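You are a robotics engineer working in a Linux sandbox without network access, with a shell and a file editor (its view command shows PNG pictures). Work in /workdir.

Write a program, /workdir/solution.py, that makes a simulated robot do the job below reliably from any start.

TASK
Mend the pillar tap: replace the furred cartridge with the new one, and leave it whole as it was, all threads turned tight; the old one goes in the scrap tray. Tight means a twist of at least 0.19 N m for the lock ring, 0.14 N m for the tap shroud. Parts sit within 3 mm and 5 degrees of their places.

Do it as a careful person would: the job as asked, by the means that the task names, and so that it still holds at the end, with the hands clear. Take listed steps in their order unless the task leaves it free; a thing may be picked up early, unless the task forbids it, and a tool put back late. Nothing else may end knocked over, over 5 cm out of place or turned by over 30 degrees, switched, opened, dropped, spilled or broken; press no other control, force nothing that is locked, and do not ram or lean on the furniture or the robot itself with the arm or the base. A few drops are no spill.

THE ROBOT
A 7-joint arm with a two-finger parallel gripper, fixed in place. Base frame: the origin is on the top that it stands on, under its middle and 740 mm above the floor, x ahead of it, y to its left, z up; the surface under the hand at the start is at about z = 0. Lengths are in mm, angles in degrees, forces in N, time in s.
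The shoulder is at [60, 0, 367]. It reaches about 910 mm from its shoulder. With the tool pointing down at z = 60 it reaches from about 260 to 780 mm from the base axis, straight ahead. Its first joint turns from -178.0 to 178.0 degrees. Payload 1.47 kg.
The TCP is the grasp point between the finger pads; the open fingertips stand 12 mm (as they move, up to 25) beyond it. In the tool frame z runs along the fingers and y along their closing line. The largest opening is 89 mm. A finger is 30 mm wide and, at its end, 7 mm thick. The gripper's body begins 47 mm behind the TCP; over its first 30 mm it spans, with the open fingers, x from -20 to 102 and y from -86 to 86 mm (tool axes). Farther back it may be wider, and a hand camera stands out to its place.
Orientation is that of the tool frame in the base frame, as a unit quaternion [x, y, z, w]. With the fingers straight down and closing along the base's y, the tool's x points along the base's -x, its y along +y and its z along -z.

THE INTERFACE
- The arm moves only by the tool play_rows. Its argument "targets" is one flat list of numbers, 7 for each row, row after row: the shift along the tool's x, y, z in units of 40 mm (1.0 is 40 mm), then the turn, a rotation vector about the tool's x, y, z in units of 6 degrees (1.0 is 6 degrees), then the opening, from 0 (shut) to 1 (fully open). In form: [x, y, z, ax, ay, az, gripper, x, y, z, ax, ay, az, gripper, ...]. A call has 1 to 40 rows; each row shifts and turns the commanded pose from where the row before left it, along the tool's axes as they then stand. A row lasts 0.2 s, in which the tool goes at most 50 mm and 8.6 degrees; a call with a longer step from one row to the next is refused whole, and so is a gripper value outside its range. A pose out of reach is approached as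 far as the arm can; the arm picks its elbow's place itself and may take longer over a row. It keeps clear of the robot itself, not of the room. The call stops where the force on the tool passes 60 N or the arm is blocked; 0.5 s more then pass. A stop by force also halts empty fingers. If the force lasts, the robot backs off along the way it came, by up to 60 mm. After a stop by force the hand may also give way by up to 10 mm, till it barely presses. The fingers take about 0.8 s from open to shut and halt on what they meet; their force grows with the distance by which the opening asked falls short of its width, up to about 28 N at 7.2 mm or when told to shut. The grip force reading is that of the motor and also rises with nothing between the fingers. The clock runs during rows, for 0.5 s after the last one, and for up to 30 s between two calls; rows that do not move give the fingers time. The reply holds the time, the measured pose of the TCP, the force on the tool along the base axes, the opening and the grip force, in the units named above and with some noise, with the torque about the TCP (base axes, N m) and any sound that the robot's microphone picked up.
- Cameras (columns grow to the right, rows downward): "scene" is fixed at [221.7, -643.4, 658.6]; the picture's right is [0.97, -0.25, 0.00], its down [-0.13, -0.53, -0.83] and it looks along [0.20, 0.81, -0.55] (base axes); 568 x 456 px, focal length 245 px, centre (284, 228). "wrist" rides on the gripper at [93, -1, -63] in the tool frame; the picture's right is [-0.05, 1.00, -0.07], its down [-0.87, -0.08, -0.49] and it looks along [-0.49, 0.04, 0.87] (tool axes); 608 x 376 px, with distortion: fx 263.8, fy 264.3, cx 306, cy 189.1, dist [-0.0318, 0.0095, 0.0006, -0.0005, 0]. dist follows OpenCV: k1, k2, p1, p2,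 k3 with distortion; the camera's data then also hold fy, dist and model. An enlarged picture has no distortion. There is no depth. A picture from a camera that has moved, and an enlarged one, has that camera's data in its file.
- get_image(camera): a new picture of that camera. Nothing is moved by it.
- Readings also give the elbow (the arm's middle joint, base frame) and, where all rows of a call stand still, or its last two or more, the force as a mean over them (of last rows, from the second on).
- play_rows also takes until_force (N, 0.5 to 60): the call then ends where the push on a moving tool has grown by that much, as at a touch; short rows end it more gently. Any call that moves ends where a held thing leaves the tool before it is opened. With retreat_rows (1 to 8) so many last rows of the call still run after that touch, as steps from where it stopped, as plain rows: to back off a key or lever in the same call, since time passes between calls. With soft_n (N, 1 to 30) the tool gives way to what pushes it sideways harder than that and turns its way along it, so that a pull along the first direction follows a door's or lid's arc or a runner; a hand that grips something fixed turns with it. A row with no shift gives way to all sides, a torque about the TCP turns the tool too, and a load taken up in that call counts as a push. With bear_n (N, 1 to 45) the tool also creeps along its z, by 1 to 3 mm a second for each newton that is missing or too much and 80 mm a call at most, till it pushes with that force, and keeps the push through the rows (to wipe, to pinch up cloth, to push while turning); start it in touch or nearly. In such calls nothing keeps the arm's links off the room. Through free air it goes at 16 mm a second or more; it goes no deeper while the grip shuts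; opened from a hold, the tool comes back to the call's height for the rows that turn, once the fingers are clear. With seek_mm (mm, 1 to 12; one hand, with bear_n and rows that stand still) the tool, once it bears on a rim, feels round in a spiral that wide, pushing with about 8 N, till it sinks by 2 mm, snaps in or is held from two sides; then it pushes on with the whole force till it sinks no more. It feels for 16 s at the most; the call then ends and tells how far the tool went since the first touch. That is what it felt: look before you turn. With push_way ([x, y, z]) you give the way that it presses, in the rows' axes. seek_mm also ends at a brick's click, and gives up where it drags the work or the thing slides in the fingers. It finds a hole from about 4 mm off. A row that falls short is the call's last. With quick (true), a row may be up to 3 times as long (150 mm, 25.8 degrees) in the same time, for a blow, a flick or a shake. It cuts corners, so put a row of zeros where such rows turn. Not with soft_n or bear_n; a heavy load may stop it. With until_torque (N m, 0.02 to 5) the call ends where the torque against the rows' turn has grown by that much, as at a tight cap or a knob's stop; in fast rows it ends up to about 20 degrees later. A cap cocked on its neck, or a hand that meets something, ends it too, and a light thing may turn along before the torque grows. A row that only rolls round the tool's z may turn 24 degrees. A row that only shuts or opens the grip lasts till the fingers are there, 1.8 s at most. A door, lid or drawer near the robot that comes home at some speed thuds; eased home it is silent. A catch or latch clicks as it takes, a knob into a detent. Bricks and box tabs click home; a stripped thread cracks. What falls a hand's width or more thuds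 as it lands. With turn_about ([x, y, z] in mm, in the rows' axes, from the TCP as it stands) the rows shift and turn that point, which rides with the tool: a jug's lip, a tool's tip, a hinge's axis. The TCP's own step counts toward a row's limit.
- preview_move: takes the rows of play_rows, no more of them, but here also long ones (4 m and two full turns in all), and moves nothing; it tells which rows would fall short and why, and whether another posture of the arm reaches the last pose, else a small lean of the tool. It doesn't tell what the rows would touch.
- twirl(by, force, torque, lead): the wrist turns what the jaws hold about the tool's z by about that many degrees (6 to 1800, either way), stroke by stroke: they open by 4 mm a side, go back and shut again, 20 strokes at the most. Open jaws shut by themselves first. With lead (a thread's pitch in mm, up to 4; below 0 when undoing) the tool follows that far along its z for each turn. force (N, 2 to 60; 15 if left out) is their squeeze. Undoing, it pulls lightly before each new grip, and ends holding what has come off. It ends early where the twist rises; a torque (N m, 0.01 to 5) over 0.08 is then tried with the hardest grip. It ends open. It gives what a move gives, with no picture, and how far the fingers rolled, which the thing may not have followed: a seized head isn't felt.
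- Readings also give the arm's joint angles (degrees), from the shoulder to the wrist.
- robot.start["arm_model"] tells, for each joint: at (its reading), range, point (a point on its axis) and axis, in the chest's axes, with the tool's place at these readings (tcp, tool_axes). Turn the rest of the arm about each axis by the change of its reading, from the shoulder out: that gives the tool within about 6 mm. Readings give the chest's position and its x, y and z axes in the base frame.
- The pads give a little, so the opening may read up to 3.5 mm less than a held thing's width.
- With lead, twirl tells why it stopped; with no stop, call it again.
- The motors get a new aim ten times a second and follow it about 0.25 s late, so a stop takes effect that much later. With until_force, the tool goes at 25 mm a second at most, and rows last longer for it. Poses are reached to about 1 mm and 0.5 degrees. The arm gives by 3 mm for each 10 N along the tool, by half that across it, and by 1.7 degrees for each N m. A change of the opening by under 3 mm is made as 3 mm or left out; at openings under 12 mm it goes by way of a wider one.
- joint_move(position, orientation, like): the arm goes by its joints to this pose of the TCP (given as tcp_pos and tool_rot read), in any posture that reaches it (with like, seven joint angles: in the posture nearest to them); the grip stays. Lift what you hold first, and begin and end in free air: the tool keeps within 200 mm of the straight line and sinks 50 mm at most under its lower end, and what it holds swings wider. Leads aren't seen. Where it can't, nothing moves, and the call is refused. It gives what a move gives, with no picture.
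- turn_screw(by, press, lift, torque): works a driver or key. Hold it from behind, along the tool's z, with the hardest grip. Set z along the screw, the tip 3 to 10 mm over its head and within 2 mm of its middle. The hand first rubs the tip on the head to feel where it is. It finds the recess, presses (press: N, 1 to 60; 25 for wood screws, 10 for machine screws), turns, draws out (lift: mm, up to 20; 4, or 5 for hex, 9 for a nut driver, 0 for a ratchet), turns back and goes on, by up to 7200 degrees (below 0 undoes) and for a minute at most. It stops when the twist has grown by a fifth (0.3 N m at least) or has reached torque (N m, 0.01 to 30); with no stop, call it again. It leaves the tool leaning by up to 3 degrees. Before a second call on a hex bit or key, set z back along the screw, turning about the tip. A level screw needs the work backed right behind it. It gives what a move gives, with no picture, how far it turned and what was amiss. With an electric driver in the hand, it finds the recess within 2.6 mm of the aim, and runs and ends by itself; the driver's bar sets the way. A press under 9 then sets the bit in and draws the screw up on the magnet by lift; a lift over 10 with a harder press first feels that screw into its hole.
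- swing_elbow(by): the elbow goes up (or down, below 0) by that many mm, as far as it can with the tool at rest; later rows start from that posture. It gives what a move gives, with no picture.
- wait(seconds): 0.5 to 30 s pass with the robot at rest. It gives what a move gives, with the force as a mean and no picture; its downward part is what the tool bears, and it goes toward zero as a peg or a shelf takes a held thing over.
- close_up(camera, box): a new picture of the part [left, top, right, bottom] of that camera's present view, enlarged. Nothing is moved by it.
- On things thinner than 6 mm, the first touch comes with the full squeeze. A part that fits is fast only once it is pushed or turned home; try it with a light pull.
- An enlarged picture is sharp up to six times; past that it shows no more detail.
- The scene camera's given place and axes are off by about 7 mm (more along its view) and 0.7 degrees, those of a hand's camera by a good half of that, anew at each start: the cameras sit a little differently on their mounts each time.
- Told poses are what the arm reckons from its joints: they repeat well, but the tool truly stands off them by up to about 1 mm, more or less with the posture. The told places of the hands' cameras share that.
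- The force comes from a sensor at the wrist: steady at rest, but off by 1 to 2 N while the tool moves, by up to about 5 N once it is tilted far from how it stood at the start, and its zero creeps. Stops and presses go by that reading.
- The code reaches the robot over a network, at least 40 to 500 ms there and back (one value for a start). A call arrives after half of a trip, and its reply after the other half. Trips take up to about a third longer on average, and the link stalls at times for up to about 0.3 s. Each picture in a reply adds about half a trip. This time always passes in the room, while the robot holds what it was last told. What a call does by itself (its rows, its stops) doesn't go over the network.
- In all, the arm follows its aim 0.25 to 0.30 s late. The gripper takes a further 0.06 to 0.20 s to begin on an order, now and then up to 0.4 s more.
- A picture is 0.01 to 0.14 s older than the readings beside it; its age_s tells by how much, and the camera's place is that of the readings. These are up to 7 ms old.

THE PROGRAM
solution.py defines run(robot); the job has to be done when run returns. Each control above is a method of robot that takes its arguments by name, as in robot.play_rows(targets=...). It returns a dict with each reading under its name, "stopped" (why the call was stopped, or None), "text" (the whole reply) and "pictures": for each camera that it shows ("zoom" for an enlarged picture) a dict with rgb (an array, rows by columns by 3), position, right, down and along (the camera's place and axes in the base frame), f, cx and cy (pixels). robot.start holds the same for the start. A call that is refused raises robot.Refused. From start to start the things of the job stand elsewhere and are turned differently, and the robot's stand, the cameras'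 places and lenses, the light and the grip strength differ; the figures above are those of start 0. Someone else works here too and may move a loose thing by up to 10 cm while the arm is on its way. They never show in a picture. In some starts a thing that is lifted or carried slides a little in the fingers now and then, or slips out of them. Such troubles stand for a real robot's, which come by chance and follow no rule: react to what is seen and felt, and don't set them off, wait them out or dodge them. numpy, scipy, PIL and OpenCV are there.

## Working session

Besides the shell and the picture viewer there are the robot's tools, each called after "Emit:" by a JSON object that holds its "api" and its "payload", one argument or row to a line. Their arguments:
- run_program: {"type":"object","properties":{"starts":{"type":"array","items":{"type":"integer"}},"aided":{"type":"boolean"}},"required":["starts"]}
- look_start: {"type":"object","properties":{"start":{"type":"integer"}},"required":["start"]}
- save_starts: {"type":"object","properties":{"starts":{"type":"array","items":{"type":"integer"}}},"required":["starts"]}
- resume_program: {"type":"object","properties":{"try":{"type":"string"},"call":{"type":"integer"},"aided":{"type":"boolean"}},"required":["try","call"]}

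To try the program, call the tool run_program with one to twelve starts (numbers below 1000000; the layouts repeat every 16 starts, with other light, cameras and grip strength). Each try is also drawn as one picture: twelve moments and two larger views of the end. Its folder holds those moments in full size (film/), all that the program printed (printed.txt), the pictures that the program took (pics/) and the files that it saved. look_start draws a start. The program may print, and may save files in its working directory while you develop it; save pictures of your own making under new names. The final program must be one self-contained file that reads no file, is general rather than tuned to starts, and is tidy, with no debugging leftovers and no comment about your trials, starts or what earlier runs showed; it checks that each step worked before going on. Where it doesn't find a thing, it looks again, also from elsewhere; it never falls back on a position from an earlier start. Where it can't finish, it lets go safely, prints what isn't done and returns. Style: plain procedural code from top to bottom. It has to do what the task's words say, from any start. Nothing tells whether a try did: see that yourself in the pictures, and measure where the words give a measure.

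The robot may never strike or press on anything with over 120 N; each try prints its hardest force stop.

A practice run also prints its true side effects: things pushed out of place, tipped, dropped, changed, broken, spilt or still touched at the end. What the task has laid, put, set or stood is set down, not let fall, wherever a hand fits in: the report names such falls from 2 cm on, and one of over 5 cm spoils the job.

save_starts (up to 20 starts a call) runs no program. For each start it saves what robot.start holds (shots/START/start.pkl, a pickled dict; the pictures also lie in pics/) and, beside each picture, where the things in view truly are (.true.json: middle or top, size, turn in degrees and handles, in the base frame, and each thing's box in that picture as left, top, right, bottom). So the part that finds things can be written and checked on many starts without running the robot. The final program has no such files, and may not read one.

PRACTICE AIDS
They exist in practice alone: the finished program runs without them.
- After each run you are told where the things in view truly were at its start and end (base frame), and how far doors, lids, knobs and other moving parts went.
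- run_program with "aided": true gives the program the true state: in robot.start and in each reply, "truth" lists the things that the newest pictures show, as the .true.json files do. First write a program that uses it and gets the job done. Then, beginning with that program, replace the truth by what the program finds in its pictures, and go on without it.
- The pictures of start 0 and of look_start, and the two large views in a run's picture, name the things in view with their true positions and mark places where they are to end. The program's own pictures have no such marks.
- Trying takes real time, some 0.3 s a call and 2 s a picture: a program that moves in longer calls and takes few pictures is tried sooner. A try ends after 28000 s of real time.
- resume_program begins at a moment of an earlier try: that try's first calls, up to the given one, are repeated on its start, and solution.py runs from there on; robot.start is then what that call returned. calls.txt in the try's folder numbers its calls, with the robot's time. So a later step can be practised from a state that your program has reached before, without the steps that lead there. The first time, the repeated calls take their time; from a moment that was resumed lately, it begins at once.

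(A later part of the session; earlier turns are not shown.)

Emit:
{"api": "run_program", "payload": {
  "starts": [0,1,2,19,5,6,7,8,25,42,11,12],
  "aided": true
}}

```text
start 0: the program ran to its end; ended at 66 s after 44 calls; force stops 0; side effects: none; picture: runs/022_start0/film.png
truly, at the start (base frame, mm): new cartridge middle [614.0, 179.0, 32.0], turned -95.0 degrees; tap shroud middle [468.0, 89.0, 128.0], turned 137.0 degrees; tap head middle [465.0, 72.0, 162.0], turned -10.0 degrees; scrap tray top [652.0, 56.0, 4.0], turned 122.0 degrees; shampoo flask middle [277.0, -57.0, 60.0], turned -4.0 degrees; scrap tray middle [652.0, 56.0, 11.0], turned 122.0 degrees
truly, at the end (base frame, mm): new cartridge middle [614.0, 179.0, 32.0], turned -95.0 degrees; tap shroud middle [468.0, 89.0, 128.0], turned 137.0 degrees; tap head middle [465.0, 72.0, 162.0], turned -10.0 degrees; scrap tray top [652.0, 56.0, 4.0], turned 122.0 degrees; scrap tray middle [652.0, 56.0, 11.0], turned 122.0 degrees; shampoo flask middle [277.0, -57.0, 60.0], turned -4.0 degrees; leaflet middle [571.0, 366.0, 132.0], turned -8.0 degrees; hand wash flask middle [182.0, 321.0, 60.0], turned 38.0 degrees
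[468.  89. 179.] [468.7  89.1 179.7] [-1.6 -0.3 -3.8 -0.1  0.4 -0.3] [0.35, 0.14, 0.12, 0.19, 0.19, 0.24, 0.13, 0.05, 0.12, 0.24] [ 14.  -1.  -2. 137.  -0.  44.  90.]

start 1: the program ran to its end; ended at 69 s after 46 calls; force stops 0; side effects: none; picture: runs/022_start1/film.png
truly, at the start (base frame, mm): new cartridge middle [462.0, 184.0, 25.0], turned -49.0 degrees; tap shroud middle [364.0, 108.0, 122.0], turned 98.0 degrees; tap head middle [367.0, 91.0, 157.0], turned 10.0 degrees; scrap tray top [546.0, 108.0, -3.0], turned -14.0 degrees; shampoo flask middle [293.0, -141.0, 53.0], turned -17.0 degrees; scrap tray middle [546.0, 108.0, 6.0], turned -14.0 degrees
truly, at the end (base frame, mm): new cartridge middle [462.0, 184.0, 25.0], turned -49.0 degrees; tap shroud middle [364.0, 108.0, 122.0], turned 98.0 degrees; tap head middle [367.0, 91.0, 157.0], turned 10.0 degrees; scrap tray top [546.0, 108.0, -3.0], turned -14.0 degrees; leaflet middle [352.0, 333.0, 133.0], turned 12.0 degrees; scrap tray middle [546.0, 108.0, 6.0], turned -14.0 degrees; shampoo flask middle [293.0, -141.0, 53.0], turned -17.0 degrees; hand wash flask middle [69.0, 260.0, 53.0], turned -20.0 degrees
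[363. 108. 165.] [364.7 108.6 174.5] [-1.2  0.8  5.8 -0.2 -0.4  0. ] [0.35, 0.11, 0.33, 0.17, 0.11, 0.24, 0.13, 0.12, 0.01, 0.3] [ 12. -19.   8. 155.   4.  44.  87.]

start 2: the program ran to its end; ended at 69 s after 52 calls; force stops 0; side effects: none; picture: runs/022_start2/film.png
truly, at the start (base frame, mm): new cartridge middle [431.0, -306.0, 23.0], turned -110.0 degrees; tap shroud middle [297.0, -276.0, 119.0], turned -43.0 degrees; tap head middle [285.0, -289.0, 155.0], turned -43.0 degrees; scrap tray top [355.0, -423.0, -6.0], turned 124.0 degrees; leaflet middle [483.0, -51.0, 117.0], turned -48.0 degrees; hand wash flask middle [184.0, 66.0, 50.0], turned -11.0 degrees
truly, at the end (base frame, mm): new cartridge middle [431.0, -306.0, 23.0], turned -110.0 degrees; tap shroud middle [297.0, -276.0, 119.0], turned -43.0 degrees; tap head middle [285.0, -289.0, 155.0], turned -43.0 degrees; scrap tray top [355.0, -423.0, -6.0], turned 124.0 degrees; scrap tray middle [355.0, -423.0, 2.0], turned 124.0 degrees; leaflet middle [483.0, -51.0, 117.0], turned -48.0 degrees; shampoo flask middle [-1.0, -367.0, 50.0], turned -92.0 degrees; hand wash flask middle [184.0, 66.0, 50.0], turned -11.0 degrees
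[ 296. -276.  181.] [ 296.8 -276.5  171.6] [ 0.3 -0.9 -2.6  0.4 -0.2  0.2] [0.22, 0.35, 0.26, 0.28, 0.33, 0.32, 0.25, 0.34, 0.22, 0.11] [-30. -11. -20. 148.  -6.  42.  95.]

start 19: the program crashed; ended at 47 s after 32 calls; force stops 0; side effects: none; picture: runs/022_start19/film.png
truly, at the start (base frame, mm): new cartridge middle [657.0, 155.0, 31.0], turned -118.0 degrees; tap shroud middle [503.0, 98.0, 122.0], turned 159.0 degrees; tap head middle [502.0, 81.0, 155.0], turned -2.0 degrees; scrap tray top [787.0, 95.0, 4.0], turned 15.0 degrees; hand wash flask middle [285.0, 300.0, 60.0], turned 33.0 degrees; leaflet middle [604.0, 345.0, 124.0], turned -15.0 degrees
truly, at the end (base frame, mm): new cartridge middle [657.0, 155.0, 31.0], turned -118.0 degrees; tap shroud middle [503.0, 98.0, 122.0], turned 159.0 degrees; tap head middle [502.0, 81.0, 155.0], turned -2.0 degrees; scrap tray top [787.0, 95.0, 4.0], turned 15.0 degrees; leaflet middle [604.0, 345.0, 124.0], turned -15.0 degrees; shampoo flask middle [382.0, -117.0, 60.0], turned -18.0 degrees; hand wash flask middle [285.0, 300.0, 60.0], turned 33.0 degrees; scrap tray middle [787.0, 95.0, 11.0], turned 15.0 degrees
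Traceback (most recent call last):
  File "solution.py", line 402, in run
    d0 = find_dot(job)
  File "solution.py", line 316, in find_dot
    require(roll is not None, "the tap was not found")
    ~~~~~~~^^^^^^^^^^^^^^^^^^^^^^^^^^^^^^^^^^^^^^^^^^^
  File "solution.py", line 99, in require
    raise RuntimeError(trouble)
RuntimeError: the tap was not found

start 5: the program ran to its end; ended at 72 s after 43 calls; force stops 0; side effects: none; picture: runs/022_start5/film.png
truly, at the start (base frame, mm): new cartridge middle [333.0, 347.0, 24.0], turned 176.0 degrees; tap shroud middle [340.0, 269.0, 124.0], turned -150.0 degrees; tap head middle [350.0, 254.0, 159.0], turned 33.0 degrees; scrap tray top [529.0, 336.0, -5.0], turned -75.0 degrees; shampoo flask middle [298.0, 54.0, 51.0], turned 10.0 degrees
truly, at the end (base frame, mm): new cartridge middle [333.0, 347.0, 24.0], turned 176.0 degrees; tap shroud middle [340.0, 269.0, 124.0], turned -150.0 degrees; tap head middle [350.0, 254.0, 159.0], turned 33.0 degrees; scrap tray top [529.0, 336.0, -5.0], turned -75.0 degrees; shampoo flask middle [298.0, 54.0, 51.0], turned 10.0 degrees; leaflet middle [217.0, 502.0, 121.0], turned 43.0 degrees; scrap tray middle [529.0, 336.0, 4.0], turned -75.0 degrees; hand wash flask middle [41.0, 281.0, 51.0], turned 56.0 degrees
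[339. 269. 183.] [340.1 269.8 176.7] [-2.1 -2.3 -0.7 -0.   0.3 -0.3] [0.37, 0.08, 0.25, 0.27, 0.22, 0.09, 0.12, 0.18, 0.05, 0.07] [ 31.  -6.  13. 143.   2.  44.  89.]

start 6: the program ran to its end; ended at 70 s after 44 calls; force stops 0; side effects: none; picture: runs/022_start6/film.png
truly, at the start (base frame, mm): new cartridge middle [592.0, 31.0, 28.0], turned 161.0 degrees; tap shroud middle [419.0, 78.0, 124.0], turned 162.0 degrees; tap head middle [418.0, 60.0, 158.0], turned -4.0 degrees; scrap tray top [656.0, -21.0, -1.0], turned 84.0 degrees; leaflet middle [539.0, 291.0, 132.0], turned -18.0 degrees
truly, at the end (base frame, mm): new cartridge middle [592.0, 31.0, 28.0], turned 161.0 degrees; tap shroud middle [419.0, 78.0, 124.0], turned 162.0 degrees; tap head middle [418.0, 60.0, 158.0], turned -4.0 degrees; scrap tray top [656.0, -21.0, -1.0], turned 84.0 degrees; leaflet middle [539.0, 291.0, 132.0], turned -18.0 degrees; shampoo flask middle [255.0, -156.0, 56.0], turned -7.0 degrees; scrap tray middle [656.0, -21.0, 7.0], turned 84.0 degrees; hand wash flask middle [133.0, 262.0, 56.0], turned -14.0 degrees
[421.  80. 176.] [419.4  77.8 175.2] [-2.6  1.4 -0.1  0.2 -0.2 -0.1] [0.55, 0.54, 0.17, 0.47, 0.69, 0.3, 0.26, 0.42, 0.22, 0.1] [ 11. -10.   2. 147.   0.  43. -90.]

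start 7: the program ran to its end; ended at 70 s after 44 calls; force stops 0; side effects: none; picture: runs/022_start7/film.png
truly, at the start (base frame, mm): new cartridge middle [391.0, 44.0, 29.0], turned 56.0 degrees; tap shroud middle [438.0, -16.0, 122.0], turned 36.0 degrees; tap head middle [436.0, -33.0, 156.0], turned -5.0 degrees; scrap tray top [574.0, 40.0, 2.0], turned -114.0 degrees; leaflet middle [544.0, 263.0, 134.0], turned -6.0 degrees; hand wash flask middle [228.0, 179.0, 58.0], turned 64.0 degrees; scrap tray middle [574.0, 40.0, 11.0], turned -114.0 degrees
truly, at the end (base frame, mm): new cartridge middle [391.0, 44.0, 29.0], turned 56.0 degrees; tap shroud middle [438.0, -16.0, 122.0], turned 36.0 degrees; tap head middle [436.0, -33.0, 156.0], turned -5.0 degrees; scrap tray top [574.0, 40.0, 2.0], turned -114.0 degrees; scrap tray middle [574.0, 40.0, 11.0], turned -114.0 degrees; leaflet middle [544.0, 263.0, 134.0], turned -6.0 degrees; shampoo flask middle [308.0, -258.0, 58.0], turned -31.0 degrees; hand wash flask middle [228.0, 179.0, 58.0], turned 64.0 degrees
[437. -15. 183.] [438.1 -16.  172. ] [ 0.7 -2.3  1.5  0.4  0.3 -0.1] [0.35, 0.27, 0.35, 0.14, 0.27, 0.02, 0.25, 0.23, 0.22, 0.2] [  7.  -8. -10. 145.  -2.  42. -88.]

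start 8: the program ran to its end; ended at 60 s after 44 calls; force stops 0; side effects: none; picture: runs/022_start8/film.png
truly, at the start (base frame, mm): new cartridge middle [461.0, -5.0, 24.0], turned -173.0 degrees; tap shroud middle [529.0, 82.0, 119.0], turned -109.0 degrees; tap head middle [531.0, 65.0, 152.0], turned 7.0 degrees; scrap tray top [721.0, 184.0, -3.0], turned -80.0 degrees; shampoo flask middle [434.0, -174.0, 52.0], turned 20.0 degrees
truly, at the end (base frame, mm): new cartridge middle [461.0, -5.0, 24.0], turned -173.0 degrees; tap shroud middle [529.0, 82.0, 119.0], turned -109.0 degrees; tap head middle [531.0, 65.0, 152.0], turned 7.0 degrees; scrap tray top [721.0, 184.0, -3.0], turned -80.0 degrees; scrap tray middle [721.0, 184.0, 5.0], turned -80.0 degrees; shampoo flask middle [434.0, -174.0, 52.0], turned 20.0 degrees; leaflet middle [517.0, 390.0, 132.0], turned 7.0 degrees; hand wash flask middle [263.0, 193.0, 52.0], turned 11.0 degrees
[525.  82. 166.] [528.1  82.2 168.3] [-3.6 -1.  -0.3 -0.3  0.1 -0.2] [1.08, 0.15, 0.07, 0.41, 0.1, 0.36, 0.25, 0.13, 0.21, 0.2] [ 12.  10.  -2. 125.   0.  45.  90.]

start 25: the program crashed; ended at 38 s after 24 calls; force stops 0; side effects: none; picture: runs/022_start25/film.png
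truly, at the start (base frame, mm): new cartridge middle [494.0, 367.0, 30.0], turned -50.0 degrees; tap shroud middle [505.0, 270.0, 120.0], turned -141.0 degrees; tap head middle [508.0, 254.0, 152.0], turned 11.0 degrees; scrap tray top [717.0, 214.0, 4.0], turned 22.0 degrees; hand wash flask middle [241.0, 388.0, 60.0], turned 48.0 degrees
truly, at the end (base frame, mm): new cartridge middle [494.0, 367.0, 30.0], turned -50.0 degrees; tap shroud middle [505.0, 270.0, 120.0], turned -141.0 degrees; tap head middle [508.0, 254.0, 152.0], turned 11.0 degrees; scrap tray top [717.0, 214.0, 4.0], turned 22.0 degrees; hand wash flask middle [241.0, 388.0, 60.0], turned 48.0 degrees
Traceback (most recent call last):
  File "solution.py", line 402, in run
    d0 = find_dot(job)
  File "solution.py", line 316, in find_dot
    require(roll is not None, "the tap was not found")
    ~~~~~~~^^^^^^^^^^^^^^^^^^^^^^^^^^^^^^^^^^^^^^^^^^^
  File "solution.py", line 99, in require
    raise RuntimeError(trouble)
RuntimeError: the tap was not found

start 42: the program crashed; ended at 66 s after 40 calls; force stops 0; side effects: none; picture: runs/022_start42/film.png
truly, at the start (base frame, mm): new cartridge middle [405.0, 153.0, 22.0], turned 162.0 degrees; tap shroud middle [470.0, 264.0, 111.0], turned 101.0 degrees; tap head middle [474.0, 248.0, 143.0], turned 13.0 degrees; scrap tray top [742.0, 305.0, -4.0], turned 30.0 degrees; hand wash flask middle [95.0, 344.0, 52.0], turned 22.0 degrees; leaflet middle [496.0, 482.0, 116.0], turned 14.0 degrees
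truly, at the end (base frame, mm): new cartridge middle [405.0, 153.0, 22.0], turned 162.0 degrees; tap shroud middle [470.0, 264.0, 111.0], turned 101.0 degrees; tap head middle [474.0, 248.0, 143.0], turned 13.0 degrees; scrap tray top [742.0, 305.0, -4.0], turned 30.0 degrees; leaflet middle [496.0, 482.0, 116.0], turned 14.0 degrees; shampoo flask middle [400.0, 51.0, 52.0], turned 18.0 degrees
Traceback (most recent call last):
  File "solution.py", line 402, in run
    d0 = find_dot(job)
  File "solution.py", line 316, in find_dot
    require(roll is not None, "the tap was not found")
    ~~~~~~~^^^^^^^^^^^^^^^^^^^^^^^^^^^^^^^^^^^^^^^^^^^
  File "solution.py", line 99, in require
    raise RuntimeError(trouble)
RuntimeError: the tap was not found

start 11: the program ran to its end; ended at 74 s after 46 calls; force stops 0; side effects: none; picture: runs/022_start11/film.png
truly, at the start (base frame, mm): new cartridge middle [615.0, -55.0, 33.0], turned 151.0 degrees; tap shroud middle [501.0, -100.0, 135.0], turned -12.0 degrees; tap head middle [498.0, -118.0, 172.0], turned -12.0 degrees; scrap tray top [779.0, -225.0, 3.0], turned -167.0 degrees; hand wash flask middle [270.0, 151.0, 59.0], turned 10.0 degrees
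truly, at the end (base frame, mm): new cartridge middle [615.0, -55.0, 33.0], turned 151.0 degrees; tap shroud middle [501.0, -100.0, 135.0], turned -12.0 degrees; tap head middle [498.0, -118.0, 172.0], turned -12.0 degrees; scrap tray top [779.0, -225.0, 3.0], turned -167.0 degrees; leaflet middle [655.0, 88.0, 131.0], turned -12.0 degrees; shampoo flask middle [286.0, -312.0, 59.0], turned 20.0 degrees; scrap tray middle [779.0, -225.0, 11.0], turned -167.0 degrees; hand wash flask middle [270.0, 151.0, 59.0], turned 10.0 degrees
[ 503. -101.  200.] [501.8 -99.7 190.2] [-2.  -2.2 -4.   0.4  0.4 -0.1] [0.17, 0.25, 0.07, 0.07, 0.16, 0.25, 0.25, 0.23, 0.22, 0.2] [ -3.   4. -10. 128.   1.  48. -91.]

start 12: the program ran to its end; ended at 67 s after 44 calls; force stops 0; side effects: none; picture: runs/022_start12/film.png
truly, at the start (base frame, mm): new cartridge middle [784.0, 215.0, 31.0], turned -107.0 degrees; tap shroud middle [499.0, 175.0, 124.0], turned -157.0 degrees; tap head middle [502.0, 158.0, 157.0], turned 12.0 degrees; scrap tray top [676.0, 237.0, 4.0], turned 121.0 degrees; shampoo flask middle [397.0, -16.0, 60.0], turned 2.0 degrees; hand wash flask middle [170.0, 301.0, 60.0], turned 22.0 degrees; leaflet middle [419.0, 461.0, 131.0], turned 8.0 degrees
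truly, at the end (base frame, mm): new cartridge middle [784.0, 215.0, 31.0], turned -107.0 degrees; tap shroud middle [499.0, 175.0, 124.0], turned -157.0 degrees; tap head middle [502.0, 158.0, 157.0], turned 12.0 degrees; scrap tray top [676.0, 237.0, 4.0], turned 121.0 degrees; shampoo flask middle [397.0, -16.0, 60.0], turned 2.0 degrees; scrap tray middle [676.0, 237.0, 12.0], turned 121.0 degrees; leaflet middle [419.0, 461.0, 131.0], turned 8.0 degrees; hand wash flask middle [170.0, 301.0, 60.0], turned 22.0 degrees
[500. 176. 176.] [499.3 175.  173.9] [-1.4 -1.2  3.  -0.1  0.1 -0.2] [0.49, 0.28, 0.42, 0.27, 0.45, 0.65, 0.23, 0.53, 0.2, 0.21] [  5.   9.  17. 125.  -4.  46. -88.]
```

```bash
cd /workdir && ls src dev runs | head -100 && wc -l src/*.py
```

```text
dev:
base.py
build.sh
d1.py
e1.py
e10.py
e11.py
e12.py
e13.py
e2.py
e3.py
e4.py
e5.py
e6.py
e7.py
e8.py
e9.py
mont.py
save.py
sol.py
t.py
tab.py
util.py

runs:
002_start0
003_start0
004_start0
005_start0
006_start0
007_start0
008_start0
009_start0
010_start0
011_start0
012_start0
013_start0
014_start0
015_start0
016_start0
017_start0
018_start0
021_start13
021_start2
021_start4
022_start0
022_start1
022_start11
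022_start12
022_start19
022_start2
022_start25
022_start42
022_start5
022_start6
022_start7
022_start8

src:
10_head.py
20_geom.py
30_arm.py
40_pics.py
50_find.py
90_run.py
   15 src/10_head.py
   77 src/20_geom.py
   99 src/30_arm.py
   75 src/40_pics.py
  116 src/50_find.py
   11 src/90_run.py
  393 total
```

```bash
cd /workdir && cat src/*.py
```

```text
"""Mend the pillar tap: take it apart, change the cartridge and put it together again.

Lengths are in mm and angles in degrees, in the base frame. The hand's "yaw" is the compass
direction in which its camera looks; its "lean" tips the fingers toward that direction.
"""
from types import SimpleNamespace

import cv2
import numpy as np
from scipy import ndimage
from scipy.optimize import least_squares
from scipy.spatial.transform import Rotation

UP = np.array([0.0, 0.0, 1.0])
FULL_OPENING = 88.8


# ---------------------------------------------------------------- geometry

def wrap(angle):
    return (angle + 180.0) % 360.0 - 180.0


def heading(angle):
    return np.array([np.cos(np.radians(angle)), np.sin(np.radians(angle)), 0.0])


def compass(vector):
    return float(np.degrees(np.arctan2(vector[1], vector[0])))


def unit(vector):
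    return vector / np.linalg.norm(vector, axis=-1, keepdims=True)


def at_height(point, z):
    return np.array([point[0], point[1], z], float)


def turned(vector):
    """The rotation matrix of a rotation vector in degrees."""
    return Rotation.from_rotvec(np.asarray(vector, float), degrees=True).as_matrix()


def turn_between(first, second):
    """The rotation vector, in the first frame's axes, that leads to the second frame."""
    return Rotation.from_matrix(first.T @ second).as_rotvec(degrees=True)


def hand_axes(yaw, lean=0.0):
    return turned(UP * yaw) @ np.diag([-1.0, 1.0, -1.0]) @ turned([0, -lean, 0])


def yaw_of(axes):
    return compass(axes[:, 1]) - 90.0


def tip_length(opening):
    """How far the fingertips stand beyond the TCP at an opening."""
    return float(np.interp(opening, [0, 8, 21, 36, 46, 58, 71, 89], [24.6, 25.4, 25.8, 25.0, 24.0, 22.0, 18.9, 12.5]))


def project(view, points):
    """The pixels at which points show in a picture; far outside it for points behind the camera."""
    seen = (np.asarray(points, float) - view.position) @ view.axes
    depth = np.maximum(seen[..., 2:], 1e-3)
    return np.clip(seen[..., :2] / depth * view.f + view.centre, -9999, 9999)


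def rays(view, pixels):
    flat = (np.asarray(pixels, float) - view.centre) / view.f
    return np.concatenate([flat, np.ones(flat.shape[:-1] + (1,))], -1) @ view.axes.T


def on_level(view, pixels, z):
    """Where the rays through pixels meet the level plane at height z."""
    ray = rays(view, pixels)
    return view.position + ray * (z - view.position[2]) / np.minimum(ray[..., 2:], -1e-3)


def within(view, pixels, margin=2):
    rows, columns = view.rgb.shape[:2]
    return ((pixels[..., 0] >= margin) & (pixels[..., 0] <= columns - 1 - margin)
            & (pixels[..., 1] >= margin) & (pixels[..., 1] <= rows - 1 - margin))


def sample(image, pixels):
    """An image's values at any array of pixels, interpolated."""
    flat = pixels.reshape(-1, 2).astype(np.float32)
    padded = np.pad(flat, ((0, -len(flat) % 256), (0, 0))).reshape(-1, 256, 2)
    values = cv2.remap(image, padded, None, cv2.INTER_LINEAR, borderMode=cv2.BORDER_REPLICATE)
    return values.reshape((-1,) + image.shape[2:])[:len(flat)].reshape(pixels.shape[:-1] + image.shape[2:])


# ---------------------------------------------------------------- the arm

def require(condition, trouble):
    if not condition:
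        raise RuntimeError(trouble)


def take_in(job, reply):
    """Keep the readings of a reply."""
    job.reply = reply
    job.position = np.array(reply["tcp_pos"], float)
    job.axes = Rotation.from_quat(reply["tool_rot"]).as_matrix()
    job.force = np.array(reply.get("mean force", reply["wrist_force"]), float)
    job.twist = reply["wrist_torque"][2]
    job.width = reply["width"]
    job.heard += str(reply.get("heard", ""))


def bearing(job, point):
    return compass(np.asarray(point)[:2] - job.shoulder[:2])


def wrist_turn(job, point, yaw):
    """How far the wrist is rolled from the middle of its range, for a yaw at a place."""
    return wrap(yaw - bearing(job, point) - 180.0)


def yaw_for(job, point, roll):
    return wrap(bearing(job, point) + 180.0 + roll)


def play(job, steps, **options):
    """Play steps (a shift in mm and a turn in degrees, in tool axes). True if a stop ended them early."""
    for first in range(0, len(steps), 40):
        targets = []
        for step in steps[first:first + 40]:
            targets += [float(v) / 40 for v in step[:3]] + [float(v) / 6 for v in step[3:]]
            targets.append(float(np.clip(job.opening / FULL_OPENING, 0, 1)))
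        take_in(job, job.robot.play_rows(targets=targets, **options))
        require("out of reach" not in job.reply["text"], "a pose is out of the arm's reach")
        if job.reply["stopped"]:
            require(options and "limit" not in job.reply["stopped"], "the arm was stopped: " + job.reply["stopped"])
            return True
    return False


def rest(rows=3):
    return [np.zeros(6)] * rows


def steps_between(job, start, start_axes, end, end_axes, stride=35.0):
    """The steps of a straight move, with the wrist rolling the way that its range allows."""
    start_yaw, end_yaw = yaw_of(start_axes), yaw_of(end_axes)
    swing = (wrist_turn(job, end, end_yaw) - wrist_turn(job, start, start_yaw)
             + wrap(bearing(job, end) - bearing(job, start)))
    tilt = turn_between(turned(UP * swing) @ start_axes, end_axes)
    count = int(np.ceil(max(1, np.linalg.norm(end - start) / stride, (abs(swing) + np.linalg.norm(tilt)) / 8.0)))
    frames = [turned(UP * swing * k / count) @ start_axes @ turned(tilt * k / count) for k in range(count + 1)]
    return [np.r_[a.T @ (end - start) / count, turn_between(a, b)] for a, b in zip(frames, frames[1:])]


def move(job, point, axes=None, stride=35.0, **options):
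    axes = job.axes if axes is None else axes
    return play(job, steps_between(job, job.position, job.axes, np.asarray(point, float), axes, stride), **options)


def shift(job, vector, stride=35.0, still=0, **options):
    """Shift the commanded pose by a vector in base axes, then stand still for some rows."""
    vector = np.asarray(vector, float)
    count = int(np.ceil(max(1, np.linalg.norm(vector) / stride)))
    return play(job, [np.r_[job.axes.T @ vector / count, 0, 0, 0]] * count + rest(still), **options)


def arrive(job, point, axes, stride=35.0):
    """Reach a pose exactly. The arm leaves out very small steps, so each correction ends with a step down."""
    point = np.asarray(point, float)
    for high, low in ((9.0, 6.0), (3.0, 0.0)):
        steps = steps_between(job, job.position, job.axes, point + UP * high, axes, stride)
        play(job, steps + [np.r_[axes.T @ UP * (low - high), 0, 0, 0]])


def rise(job, z, stride=35.0):
    if job.position[2] < z - 1:
        shift(job, UP * (z - job.position[2]), stride)


def set_jaws(job, opening):
    job.opening = opening
    play(job, rest(3))


def take_posture(job, point, yaw):
    """Go to a high pose with the elbow up and the forearm unrolled."""
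    like = [bearing(job, point), 0, 0, 110, 0, 70, -wrist_turn(job, point, yaw)]
    take_in(job, job.robot.joint_move(position=[float(v) for v in point], like=[float(v) for v in like],
                                      orientation=Rotation.from_matrix(hand_axes(yaw)).as_quat().tolist()))
    require(not job.reply["stopped"], "the arm was stopped while changing its posture")


# ---------------------------------------------------------------- pictures

def camera_axes(picture):
    return Rotation.from_matrix(np.column_stack([picture["right"], picture["down"], picture["along"]])).as_matrix()


def mount(view, error):
    """Set a view's true place from its told one and the camera's error on its bracket."""
    view.position = view.told_position + view.told_axes @ error[:3]
    view.axes = view.told_axes @ turned(error[3:])
    return view


def as_view(picture, error):
    """A picture without distortion, with its camera's data and its tint (log red and log blue over green)."""
    rgb = np.ascontiguousarray(picture["rgb"])
    f, centre = float(picture["f"]), np.array([picture["cx"], picture["cy"]], float) - 0.5
    if picture.get("dist") is not None:
        lens = np.array([[f, 0, centre[0]], [0, picture.get("fy", f), centre[1]], [0, 0, 1]])
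        ideal = np.array([[f, 0, centre[0]], [0, f, centre[1]], [0, 0, 1]])
        rgb = cv2.undistort(rgb, lens, np.array(picture["dist"], float), None, ideal)
    light = np.log(cv2.GaussianBlur(rgb.astype(np.float32), (0, 0), 1.0) + 6)
    view = SimpleNamespace(rgb=rgb, f=f, centre=centre, light=light, tint=light[..., ::2] - light[..., 1:2],
                           told_position=np.array(picture["position"], float), told_axes=camera_axes(picture))
    return mount(view, error)


def look(job):
    return as_view(job.robot.get_image(camera="wrist")["pictures"]["wrist"], job.camera_error)


def look_closely(job, point, radius):
    """An enlarged wrist picture of a ball round a point."""
    whole = SimpleNamespace(told_position=job.position + job.axes @ job.camera.place,
                            told_axes=job.axes @ job.camera.axes, f=job.camera.f, centre=job.camera.centre)
    mount(whole, job.camera_error)
    half = max(30.0, radius * whole.f / max(50.0, (point - whole.position) @ whole.axes[:, 2]))
    middle = np.clip(project(whole, point), 20, job.camera.size - 20)
    box = np.r_[np.maximum(middle - half, 0), np.minimum(middle + half, job.camera.size)]
    reply = job.robot.close_up(camera="wrist", box=[int(v) for v in box])
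    return as_view(reply["pictures"]["zoom"], job.camera_error)


def blobs(mask, least):
    """The outlines of a mask's patches of at least so many pixels, largest first."""
    outlines, _ = cv2.findContours(mask.astype(np.uint8), cv2.RETR_EXTERNAL, cv2.CHAIN_APPROX_NONE)
    outlines = [line[:, 0].astype(np.float32) for line in outlines if cv2.contourArea(line) >= least]
    return sorted(outlines, key=cv2.contourArea, reverse=True)


def blue_dots(view, z):
    """Round blue patches that would be of the size of the head's dot at height z: (middle, rim pixels), best first."""
    blue = view.tint[..., 1] - view.tint[..., 0]
    bright = np.exp(view.light[..., 2]) - np.exp(view.light[..., 0])
    found = []
    for level in (15, 22, 32, 45, 62, 85, 115):
        for line in blobs((bright > level) & (blue > 0.3), 20):
            flat = on_level(view, line, z)[:, :2].astype(np.float32)
            middle, sides, _ = cv2.fitEllipse(flat)
            radii = np.linalg.norm(flat - middle, axis=1)
            if 10 < min(sides) and max(sides) < 23 and radii.std() < 0.11 * radii.mean() and within(view, line).all():
                pixel = line.mean(0)
                inner, outer = (sample(bright, pixel + (line - pixel) * k) for k in (0.5, 1.6))
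                contrast = np.median(inner) - np.percentile(outer, 80)
                if contrast > 15:
                    halfway = (np.median(inner) + np.median(outer)) / 2
                    found.append((contrast - 0.3 * abs(level - halfway), at_height(middle, z), line))
    found.sort(key=lambda dot: -dot[0])
    dots = []
    for _, middle, line in found:
        if all(np.linalg.norm(middle - other) > 12 for other, _ in dots):
            dots.append((middle, line))
    return dots


# ---------------------------------------------------------------- finding the tap

def in_reach(job, point, nearest, farthest):
    """The point, moved along its bearing into a range of distances from the shoulder."""
    way = at_height(point - job.shoulder, 0)
    return at_height(job.shoulder + unit(way) * np.clip(np.linalg.norm(way), nearest, farthest), point[2])


def crossing(views, pixels):
    """The point nearest to the rays through one pixel of each view, and by how much they miss it."""
    ways = [unit(rays(view, pixel)) for view, pixel in zip(views, pixels)]
    across = [np.eye(3) - np.outer(way, way) for way in ways]
    point = np.linalg.solve(sum(across), sum(a @ view.position for a, view in zip(across, views)))
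    return point, max(np.linalg.norm(a @ (point - view.position)) for a, view in zip(across, views))


def confirm_dot(job, guess):
    """Look at a blue dot from two sides. Its place, if it stands as high as the top of a tap."""
    spot = in_reach(job, at_height(guess, 340), 270, 660)
    side = 1 if wrist_turn(job, job.position, yaw_of(job.axes)) > 0 else -1
    views, sightings = [], []
    for roll in (60 * side, 144 * side):
        move(job, spot, hand_axes(yaw_for(job, spot, roll)))
        views.append(look(job))
        sightings.append(blue_dots(views[-1], guess[2])[:3])
    for _, first in sightings[0]:
        for _, second in sightings[1]:
            point, miss = crossing(views, [first.mean(0), second.mean(0)])
            if miss < 9 and 135 < point[2] < 235:
                return point
    return None


def find_dot(job):
    """The rough place of the blue dot on the tap's head. The hand looks round from close to the robot, clear of walls."""
    view = as_view(job.robot.start["pictures"]["wrist"], job.camera_error)
    side = 1 if wrist_turn(job, job.position, yaw_of(job.axes)) > 0 else -1
    lookout = in_reach(job, at_height(job.position, 430), 310, 310)
    rise(job, 430)
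    take_posture(job, lookout, yaw_for(job, lookout, 120 * side))
    for roll, lean in ((120, 10), (155, 15), (70, 0), (0, 0), (-70, 0), (-120, 10), (-155, 15), (-140, 25),
                       (-100, 20), (100, 20), (140, 25), (None, None)):
        for guess, _ in blue_dots(view, 175.0)[:2]:
            if 200 < np.linalg.norm((guess - job.shoulder)[:2]) < 760:
                dot = confirm_dot(job, guess)
                if dot is not None:
                    return dot
        require(roll is not None, "the tap was not found")
        move(job, lookout, hand_axes(yaw_for(job, lookout, roll * side), lean))
        view = look(job)


def dot_pixel(view, near):
    """The pixel of the middle of the blue dot that lies near a point, or None."""
    for middle, line in blue_dots(view, near[2]):
        if np.linalg.norm(middle - near) < 25:
            return project(view, middle)
    return None


def fit_camera(job, views, pixels, dot, felt_height=None):
    """Find the camera's error on its bracket, and the dot's place, from sightings of the dot."""
    def misfit(values):
        gaps = [values[:3] / 4.0, values[3:6] / 0.4]
        for view, pixel in zip(views, pixels):
            way = unit(rays(mount(view, values[:6]), pixel))
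            gaps.append(np.cross(values[6:] - view.position, way) / 0.2)
        if felt_height is not None:
            gaps.append([(values[8] - felt_height) / 0.1])
        return np.concatenate(gaps)

    values = least_squares(misfit, np.r_[job.camera_error, dot], loss="soft_l1", f_scale=2.0).x
    job.camera_error = values[:6]
    for view in views:
        mount(view, job.camera_error)
    return values[6:]


def study_tap(job, dot):
    """Go round the tap, high and then low. Sets the camera right, finds the tap's axis and feels its height."""
    side = 1 if wrist_turn(job, job.position, yaw_of(job.axes)) > 0 else -1
    stations = [(roll * side, 125, 0, 215) for roll in (144, 72, 0, -72, -144)]
    stations += [(roll * side, back, aside, up) for roll, back, aside, up in
                 ((-135, 0, 0, 45), (-45, -35, 25, 60), (45, 0, 0, 35), (135, -35, -25, 60), (90, 0, 0, 45))]
    wide, close, pixels = [], [], []
    for roll, back, aside, up in stations:
        yaw = yaw_for(job, dot, roll)
        spot = dot - heading(yaw) * back + heading(yaw + 90) * aside + UP * up
        if up > 100:
            spot = in_reach(job, spot, 270, 635)
            yaw = yaw_for(job, spot, np.clip(roll + wrap(bearing(job, dot) - bearing(job, spot)), -160, 160))
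        move(job, spot, hand_axes(yaw))
        play(job, rest(1))
        if up > 100:
            wide.append(look(job))
        view = look_closely(job, dot, 66)
        pixel = dot_pixel(view, dot)
        if pixel is not None:
            close.append(view)
            pixels.append(pixel)
        if len(close) >= 3:
            dot = fit_camera(job, close, pixels, dot)
    require(len(close) >= 6, "the tap's head was not seen well enough")
    set_jaws(job, 0)
    height = touch_down(job, 40) - tip_length(0)
    dot = fit_camera(job, close, pixels, dot, height)
    rise(job, height + 45)
    return dot, close, [mount(view, job.camera_error) for view in wide]


def touch_down(job, depth, force=3.0):
    """Sink until something is met. The TCP's height there."""
    require(shift(job, -UP * depth, 1.5, until_force=force), "nothing was met on the way down")
    return job.position[2]


def new_job(robot):
    start, picture = robot.start, robot.start["pictures"]["wrist"]
    job = SimpleNamespace(robot=robot, heard="", opening=FULL_OPENING, camera_error=np.zeros(6))
    take_in(job, start)
    job.shoulder = np.array(start["chest position"]) + np.array(start["arm_model"]["point"][1])
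    job.camera = SimpleNamespace(place=job.axes.T @ (picture["position"] - job.position), axes=job.axes.T @ camera_axes(picture),
                                 f=picture["f"], centre=np.array([picture["cx"], picture["cy"]]),
                                 size=np.array(picture["rgb"].shape[1::-1]))
    return job
```

```bash
cd /workdir && cat dev/build.sh dev/save.py dev/d1.py dev/util.py dev/mont.py dev/tab.py
```

```text
#!/bin/bash
# build.sh [extra dev files appended]
cd /workdir; cat src/*.py > dev/sol.py; cat src/*.py "$@" > solution.py


import pickle
def slim(v):
    return dict(rgb=cv2.imencode('.png', v.rgb)[1], f=v.f, centre=v.centre, told_position=v.told_position, told_axes=v.told_axes, position=v.position, axes=v.axes)

def run(robot):
    job = new_job(robot)
    d0 = find_dot(job)
    dot, close, wide = study_tap(job, d0)
    res = [np.linalg.norm(on_level(v, dot_pixel(v, dot), dot[2]) - dot).round(2).item() for v in close]
    print(d0.round(), dot.round(1), job.camera_error.round(1), res, np.round(job.reply['joint angles']))
    pickle.dump(dict(dot=dot, close=[slim(v) for v in close], wide=[slim(v) for v in wide], err=job.camera_error), open('study.pkl', 'wb'))
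import pickle,numpy as np,cv2,sys,glob,json,re
sys.path.insert(0,'/workdir/dev')
from sol import *
from mont import mont
def fat(d):
    rgb=cv2.imdecode(d['rgb'],1)
    v=as_view(dict(rgb=rgb,f=d['f'],cx=d['centre'][0]+.5,cy=d['centre'][1]+.5,position=d['told_position'],right=d['told_axes'][:,0],down=d['told_axes'][:,1],along=d['told_axes'][:,2]),np.zeros(6))
    v.position=d['position'];v.axes=d['axes'];return v
def frompic(fn,err=np.zeros(6)):
    d=json.load(open(fn.replace('.png','.json'))); d['rgb']=cv2.imread(fn)[...,::-1]
    return as_view(d,err)
def draw(im,v,P,col=(0,255,0),k=1,line=True):
    uv=((project(v,P)+.5)*k-.5).reshape(-1,2)
    if line: cv2.polylines(im,[(uv*16).round().astype(np.int32)],False,col,1,cv2.LINE_AA,4)
    else:
        for p in uv: cv2.circle(im,tuple((p*16).round().astype(int).tolist()),12,col,-1,cv2.LINE_AA,4)
import sys
from PIL import Image, ImageDraw
def mont(files, cols, out='/tmp/m.png', scale=1.0, crop=None, label=True):
    ims=[Image.open(f).convert('RGB') if isinstance(f,str) else Image.fromarray(f) for f in files]
    if crop: ims=[i.crop(crop) for i in ims]
    if scale!=1: ims=[i.resize((int(i.width*scale),int(i.height*scale)),Image.LANCZOS) for i in ims]
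    w=max(i.width for i in ims);h=max(i.height for i in ims)
    W=Image.new('RGB',(w*cols,h*((len(ims)+cols-1)//cols)))
    for k,i in enumerate(ims):
        W.paste(i,(w*(k%cols),h*(k//cols)))
        if label: ImageDraw.Draw(W).text((w*(k%cols)+2,h*(k//cols)+2),(label[k] if isinstance(label,list) else files[k].split('/')[-1] if isinstance(files[k],str) else str(k)),fill=(255,255,0))
    W.save(out)
if __name__=='__main__':
    mont(sys.argv[3:],int(sys.argv[1]),scale=float(sys.argv[2]))
import json,pickle,numpy as np
def load(s):
    T={}
    for c in ('scene','wrist'):
        for t in json.load(open(f'/workdir/shots/{s}/pics/000_{c}.true.json'))['things']:
            if 'centre' in t: T[t['name']]=t
    return T
if __name__=='__main__':
  names=set()
  for l in range(16):
    for s in range(l,56,16):
        T=load(s); names|=set(T)
        a=np.array(T['tap shroud']['centre'][:2]); y=T['tap head']['yaw']; c,sn=np.cos(np.radians(y)),np.sin(np.radians(y))
        loc=lambda n: (np.array([[c,sn],[-sn,c]])@(np.array(T[n]['centre'][:2])-a)).round().astype(int).tolist() if n in T else None
        rad=lambda n: int(np.hypot(T[n]['centre'][0]-60,T[n]['centre'][1])) if n in T else None
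        print(s,a.astype(int),int(y),T['tap head']['size'][1],'cart',loc('new cartridge'),rad('new cartridge'),T.get('new cartridge',{}).get('tilt'),'tray',loc('scrap tray'),rad('scrap tray'),'leaf',loc('leaflet'),'fl',loc('shampoo flask'),loc('hand wash flask'))
  print(names)
```

```bash
cd /workdir && python dev/mont.py 2 1 shots/19/pics/000_wrist.png shots/25/pics/000_wrist.png shots/42/pics/000_wrist.png shots/0/pics/000_wrist.png; ls runs/022_start19/pics | head -40
```

```text
000_scene.json
000_scene.png
000_wrist.json
000_wrist.png
004_wrist.json
004_wrist.png
007_wrist.json
007_wrist.png
009_wrist.json
009_wrist.png
012_wrist.json
012_wrist.png
015_wrist.json
015_wrist.png
017_wrist.json
017_wrist.png
020_wrist.json
020_wrist.png
022_wrist.json
022_wrist.png
024_wrist.json
024_wrist.png
027_wrist.json
027_wrist.png
029_wrist.json
029_wrist.png
032_wrist.json
032_wrist.png
034_wrist.json
034_wrist.png
037_wrist.json
037_wrist.png
039_wrist.json
039_wrist.png
```

View /tmp/m.png

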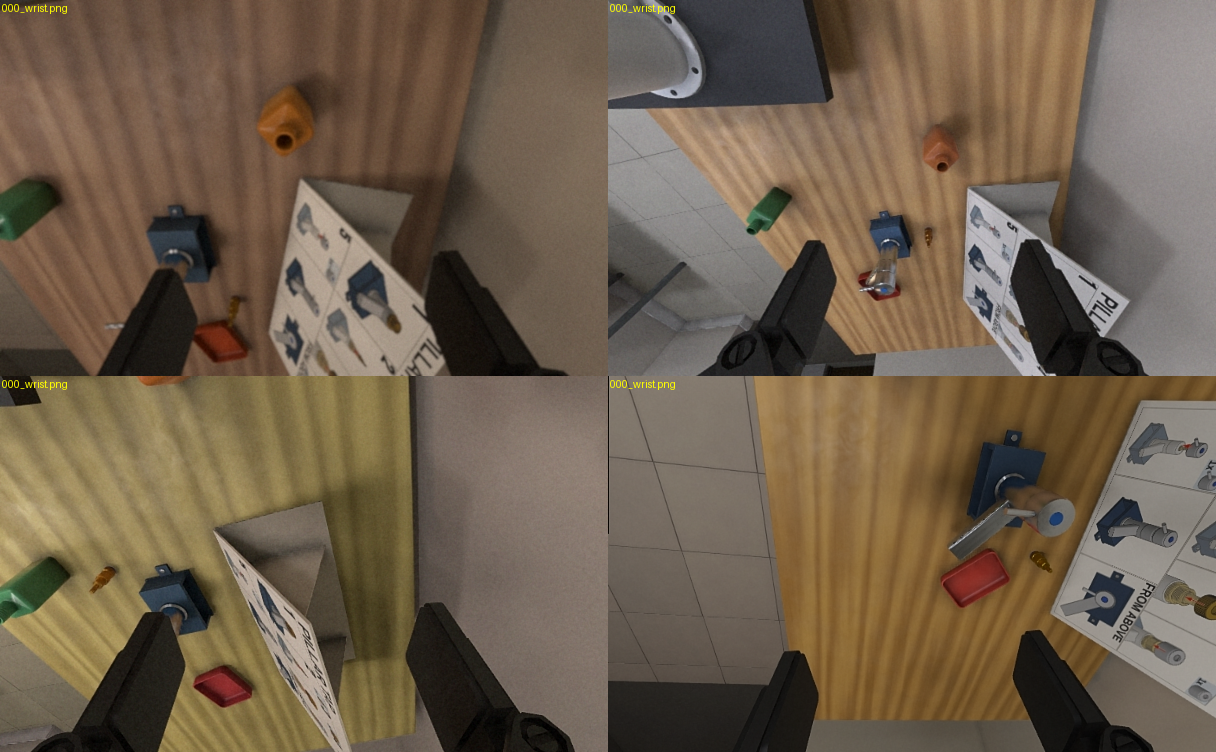

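```bash
cd /workdir && python dev/mont.py 3 0.8 $(ls runs/022_start19/pics/*wrist.png | sed -n 2,4p) $(ls runs/022_start25/pics/*wrist.png | sed -n 2,4p) $(ls runs/022_start42/pics/*wrist.png | sed -n 2,4p)
```

```text
(no output)
```

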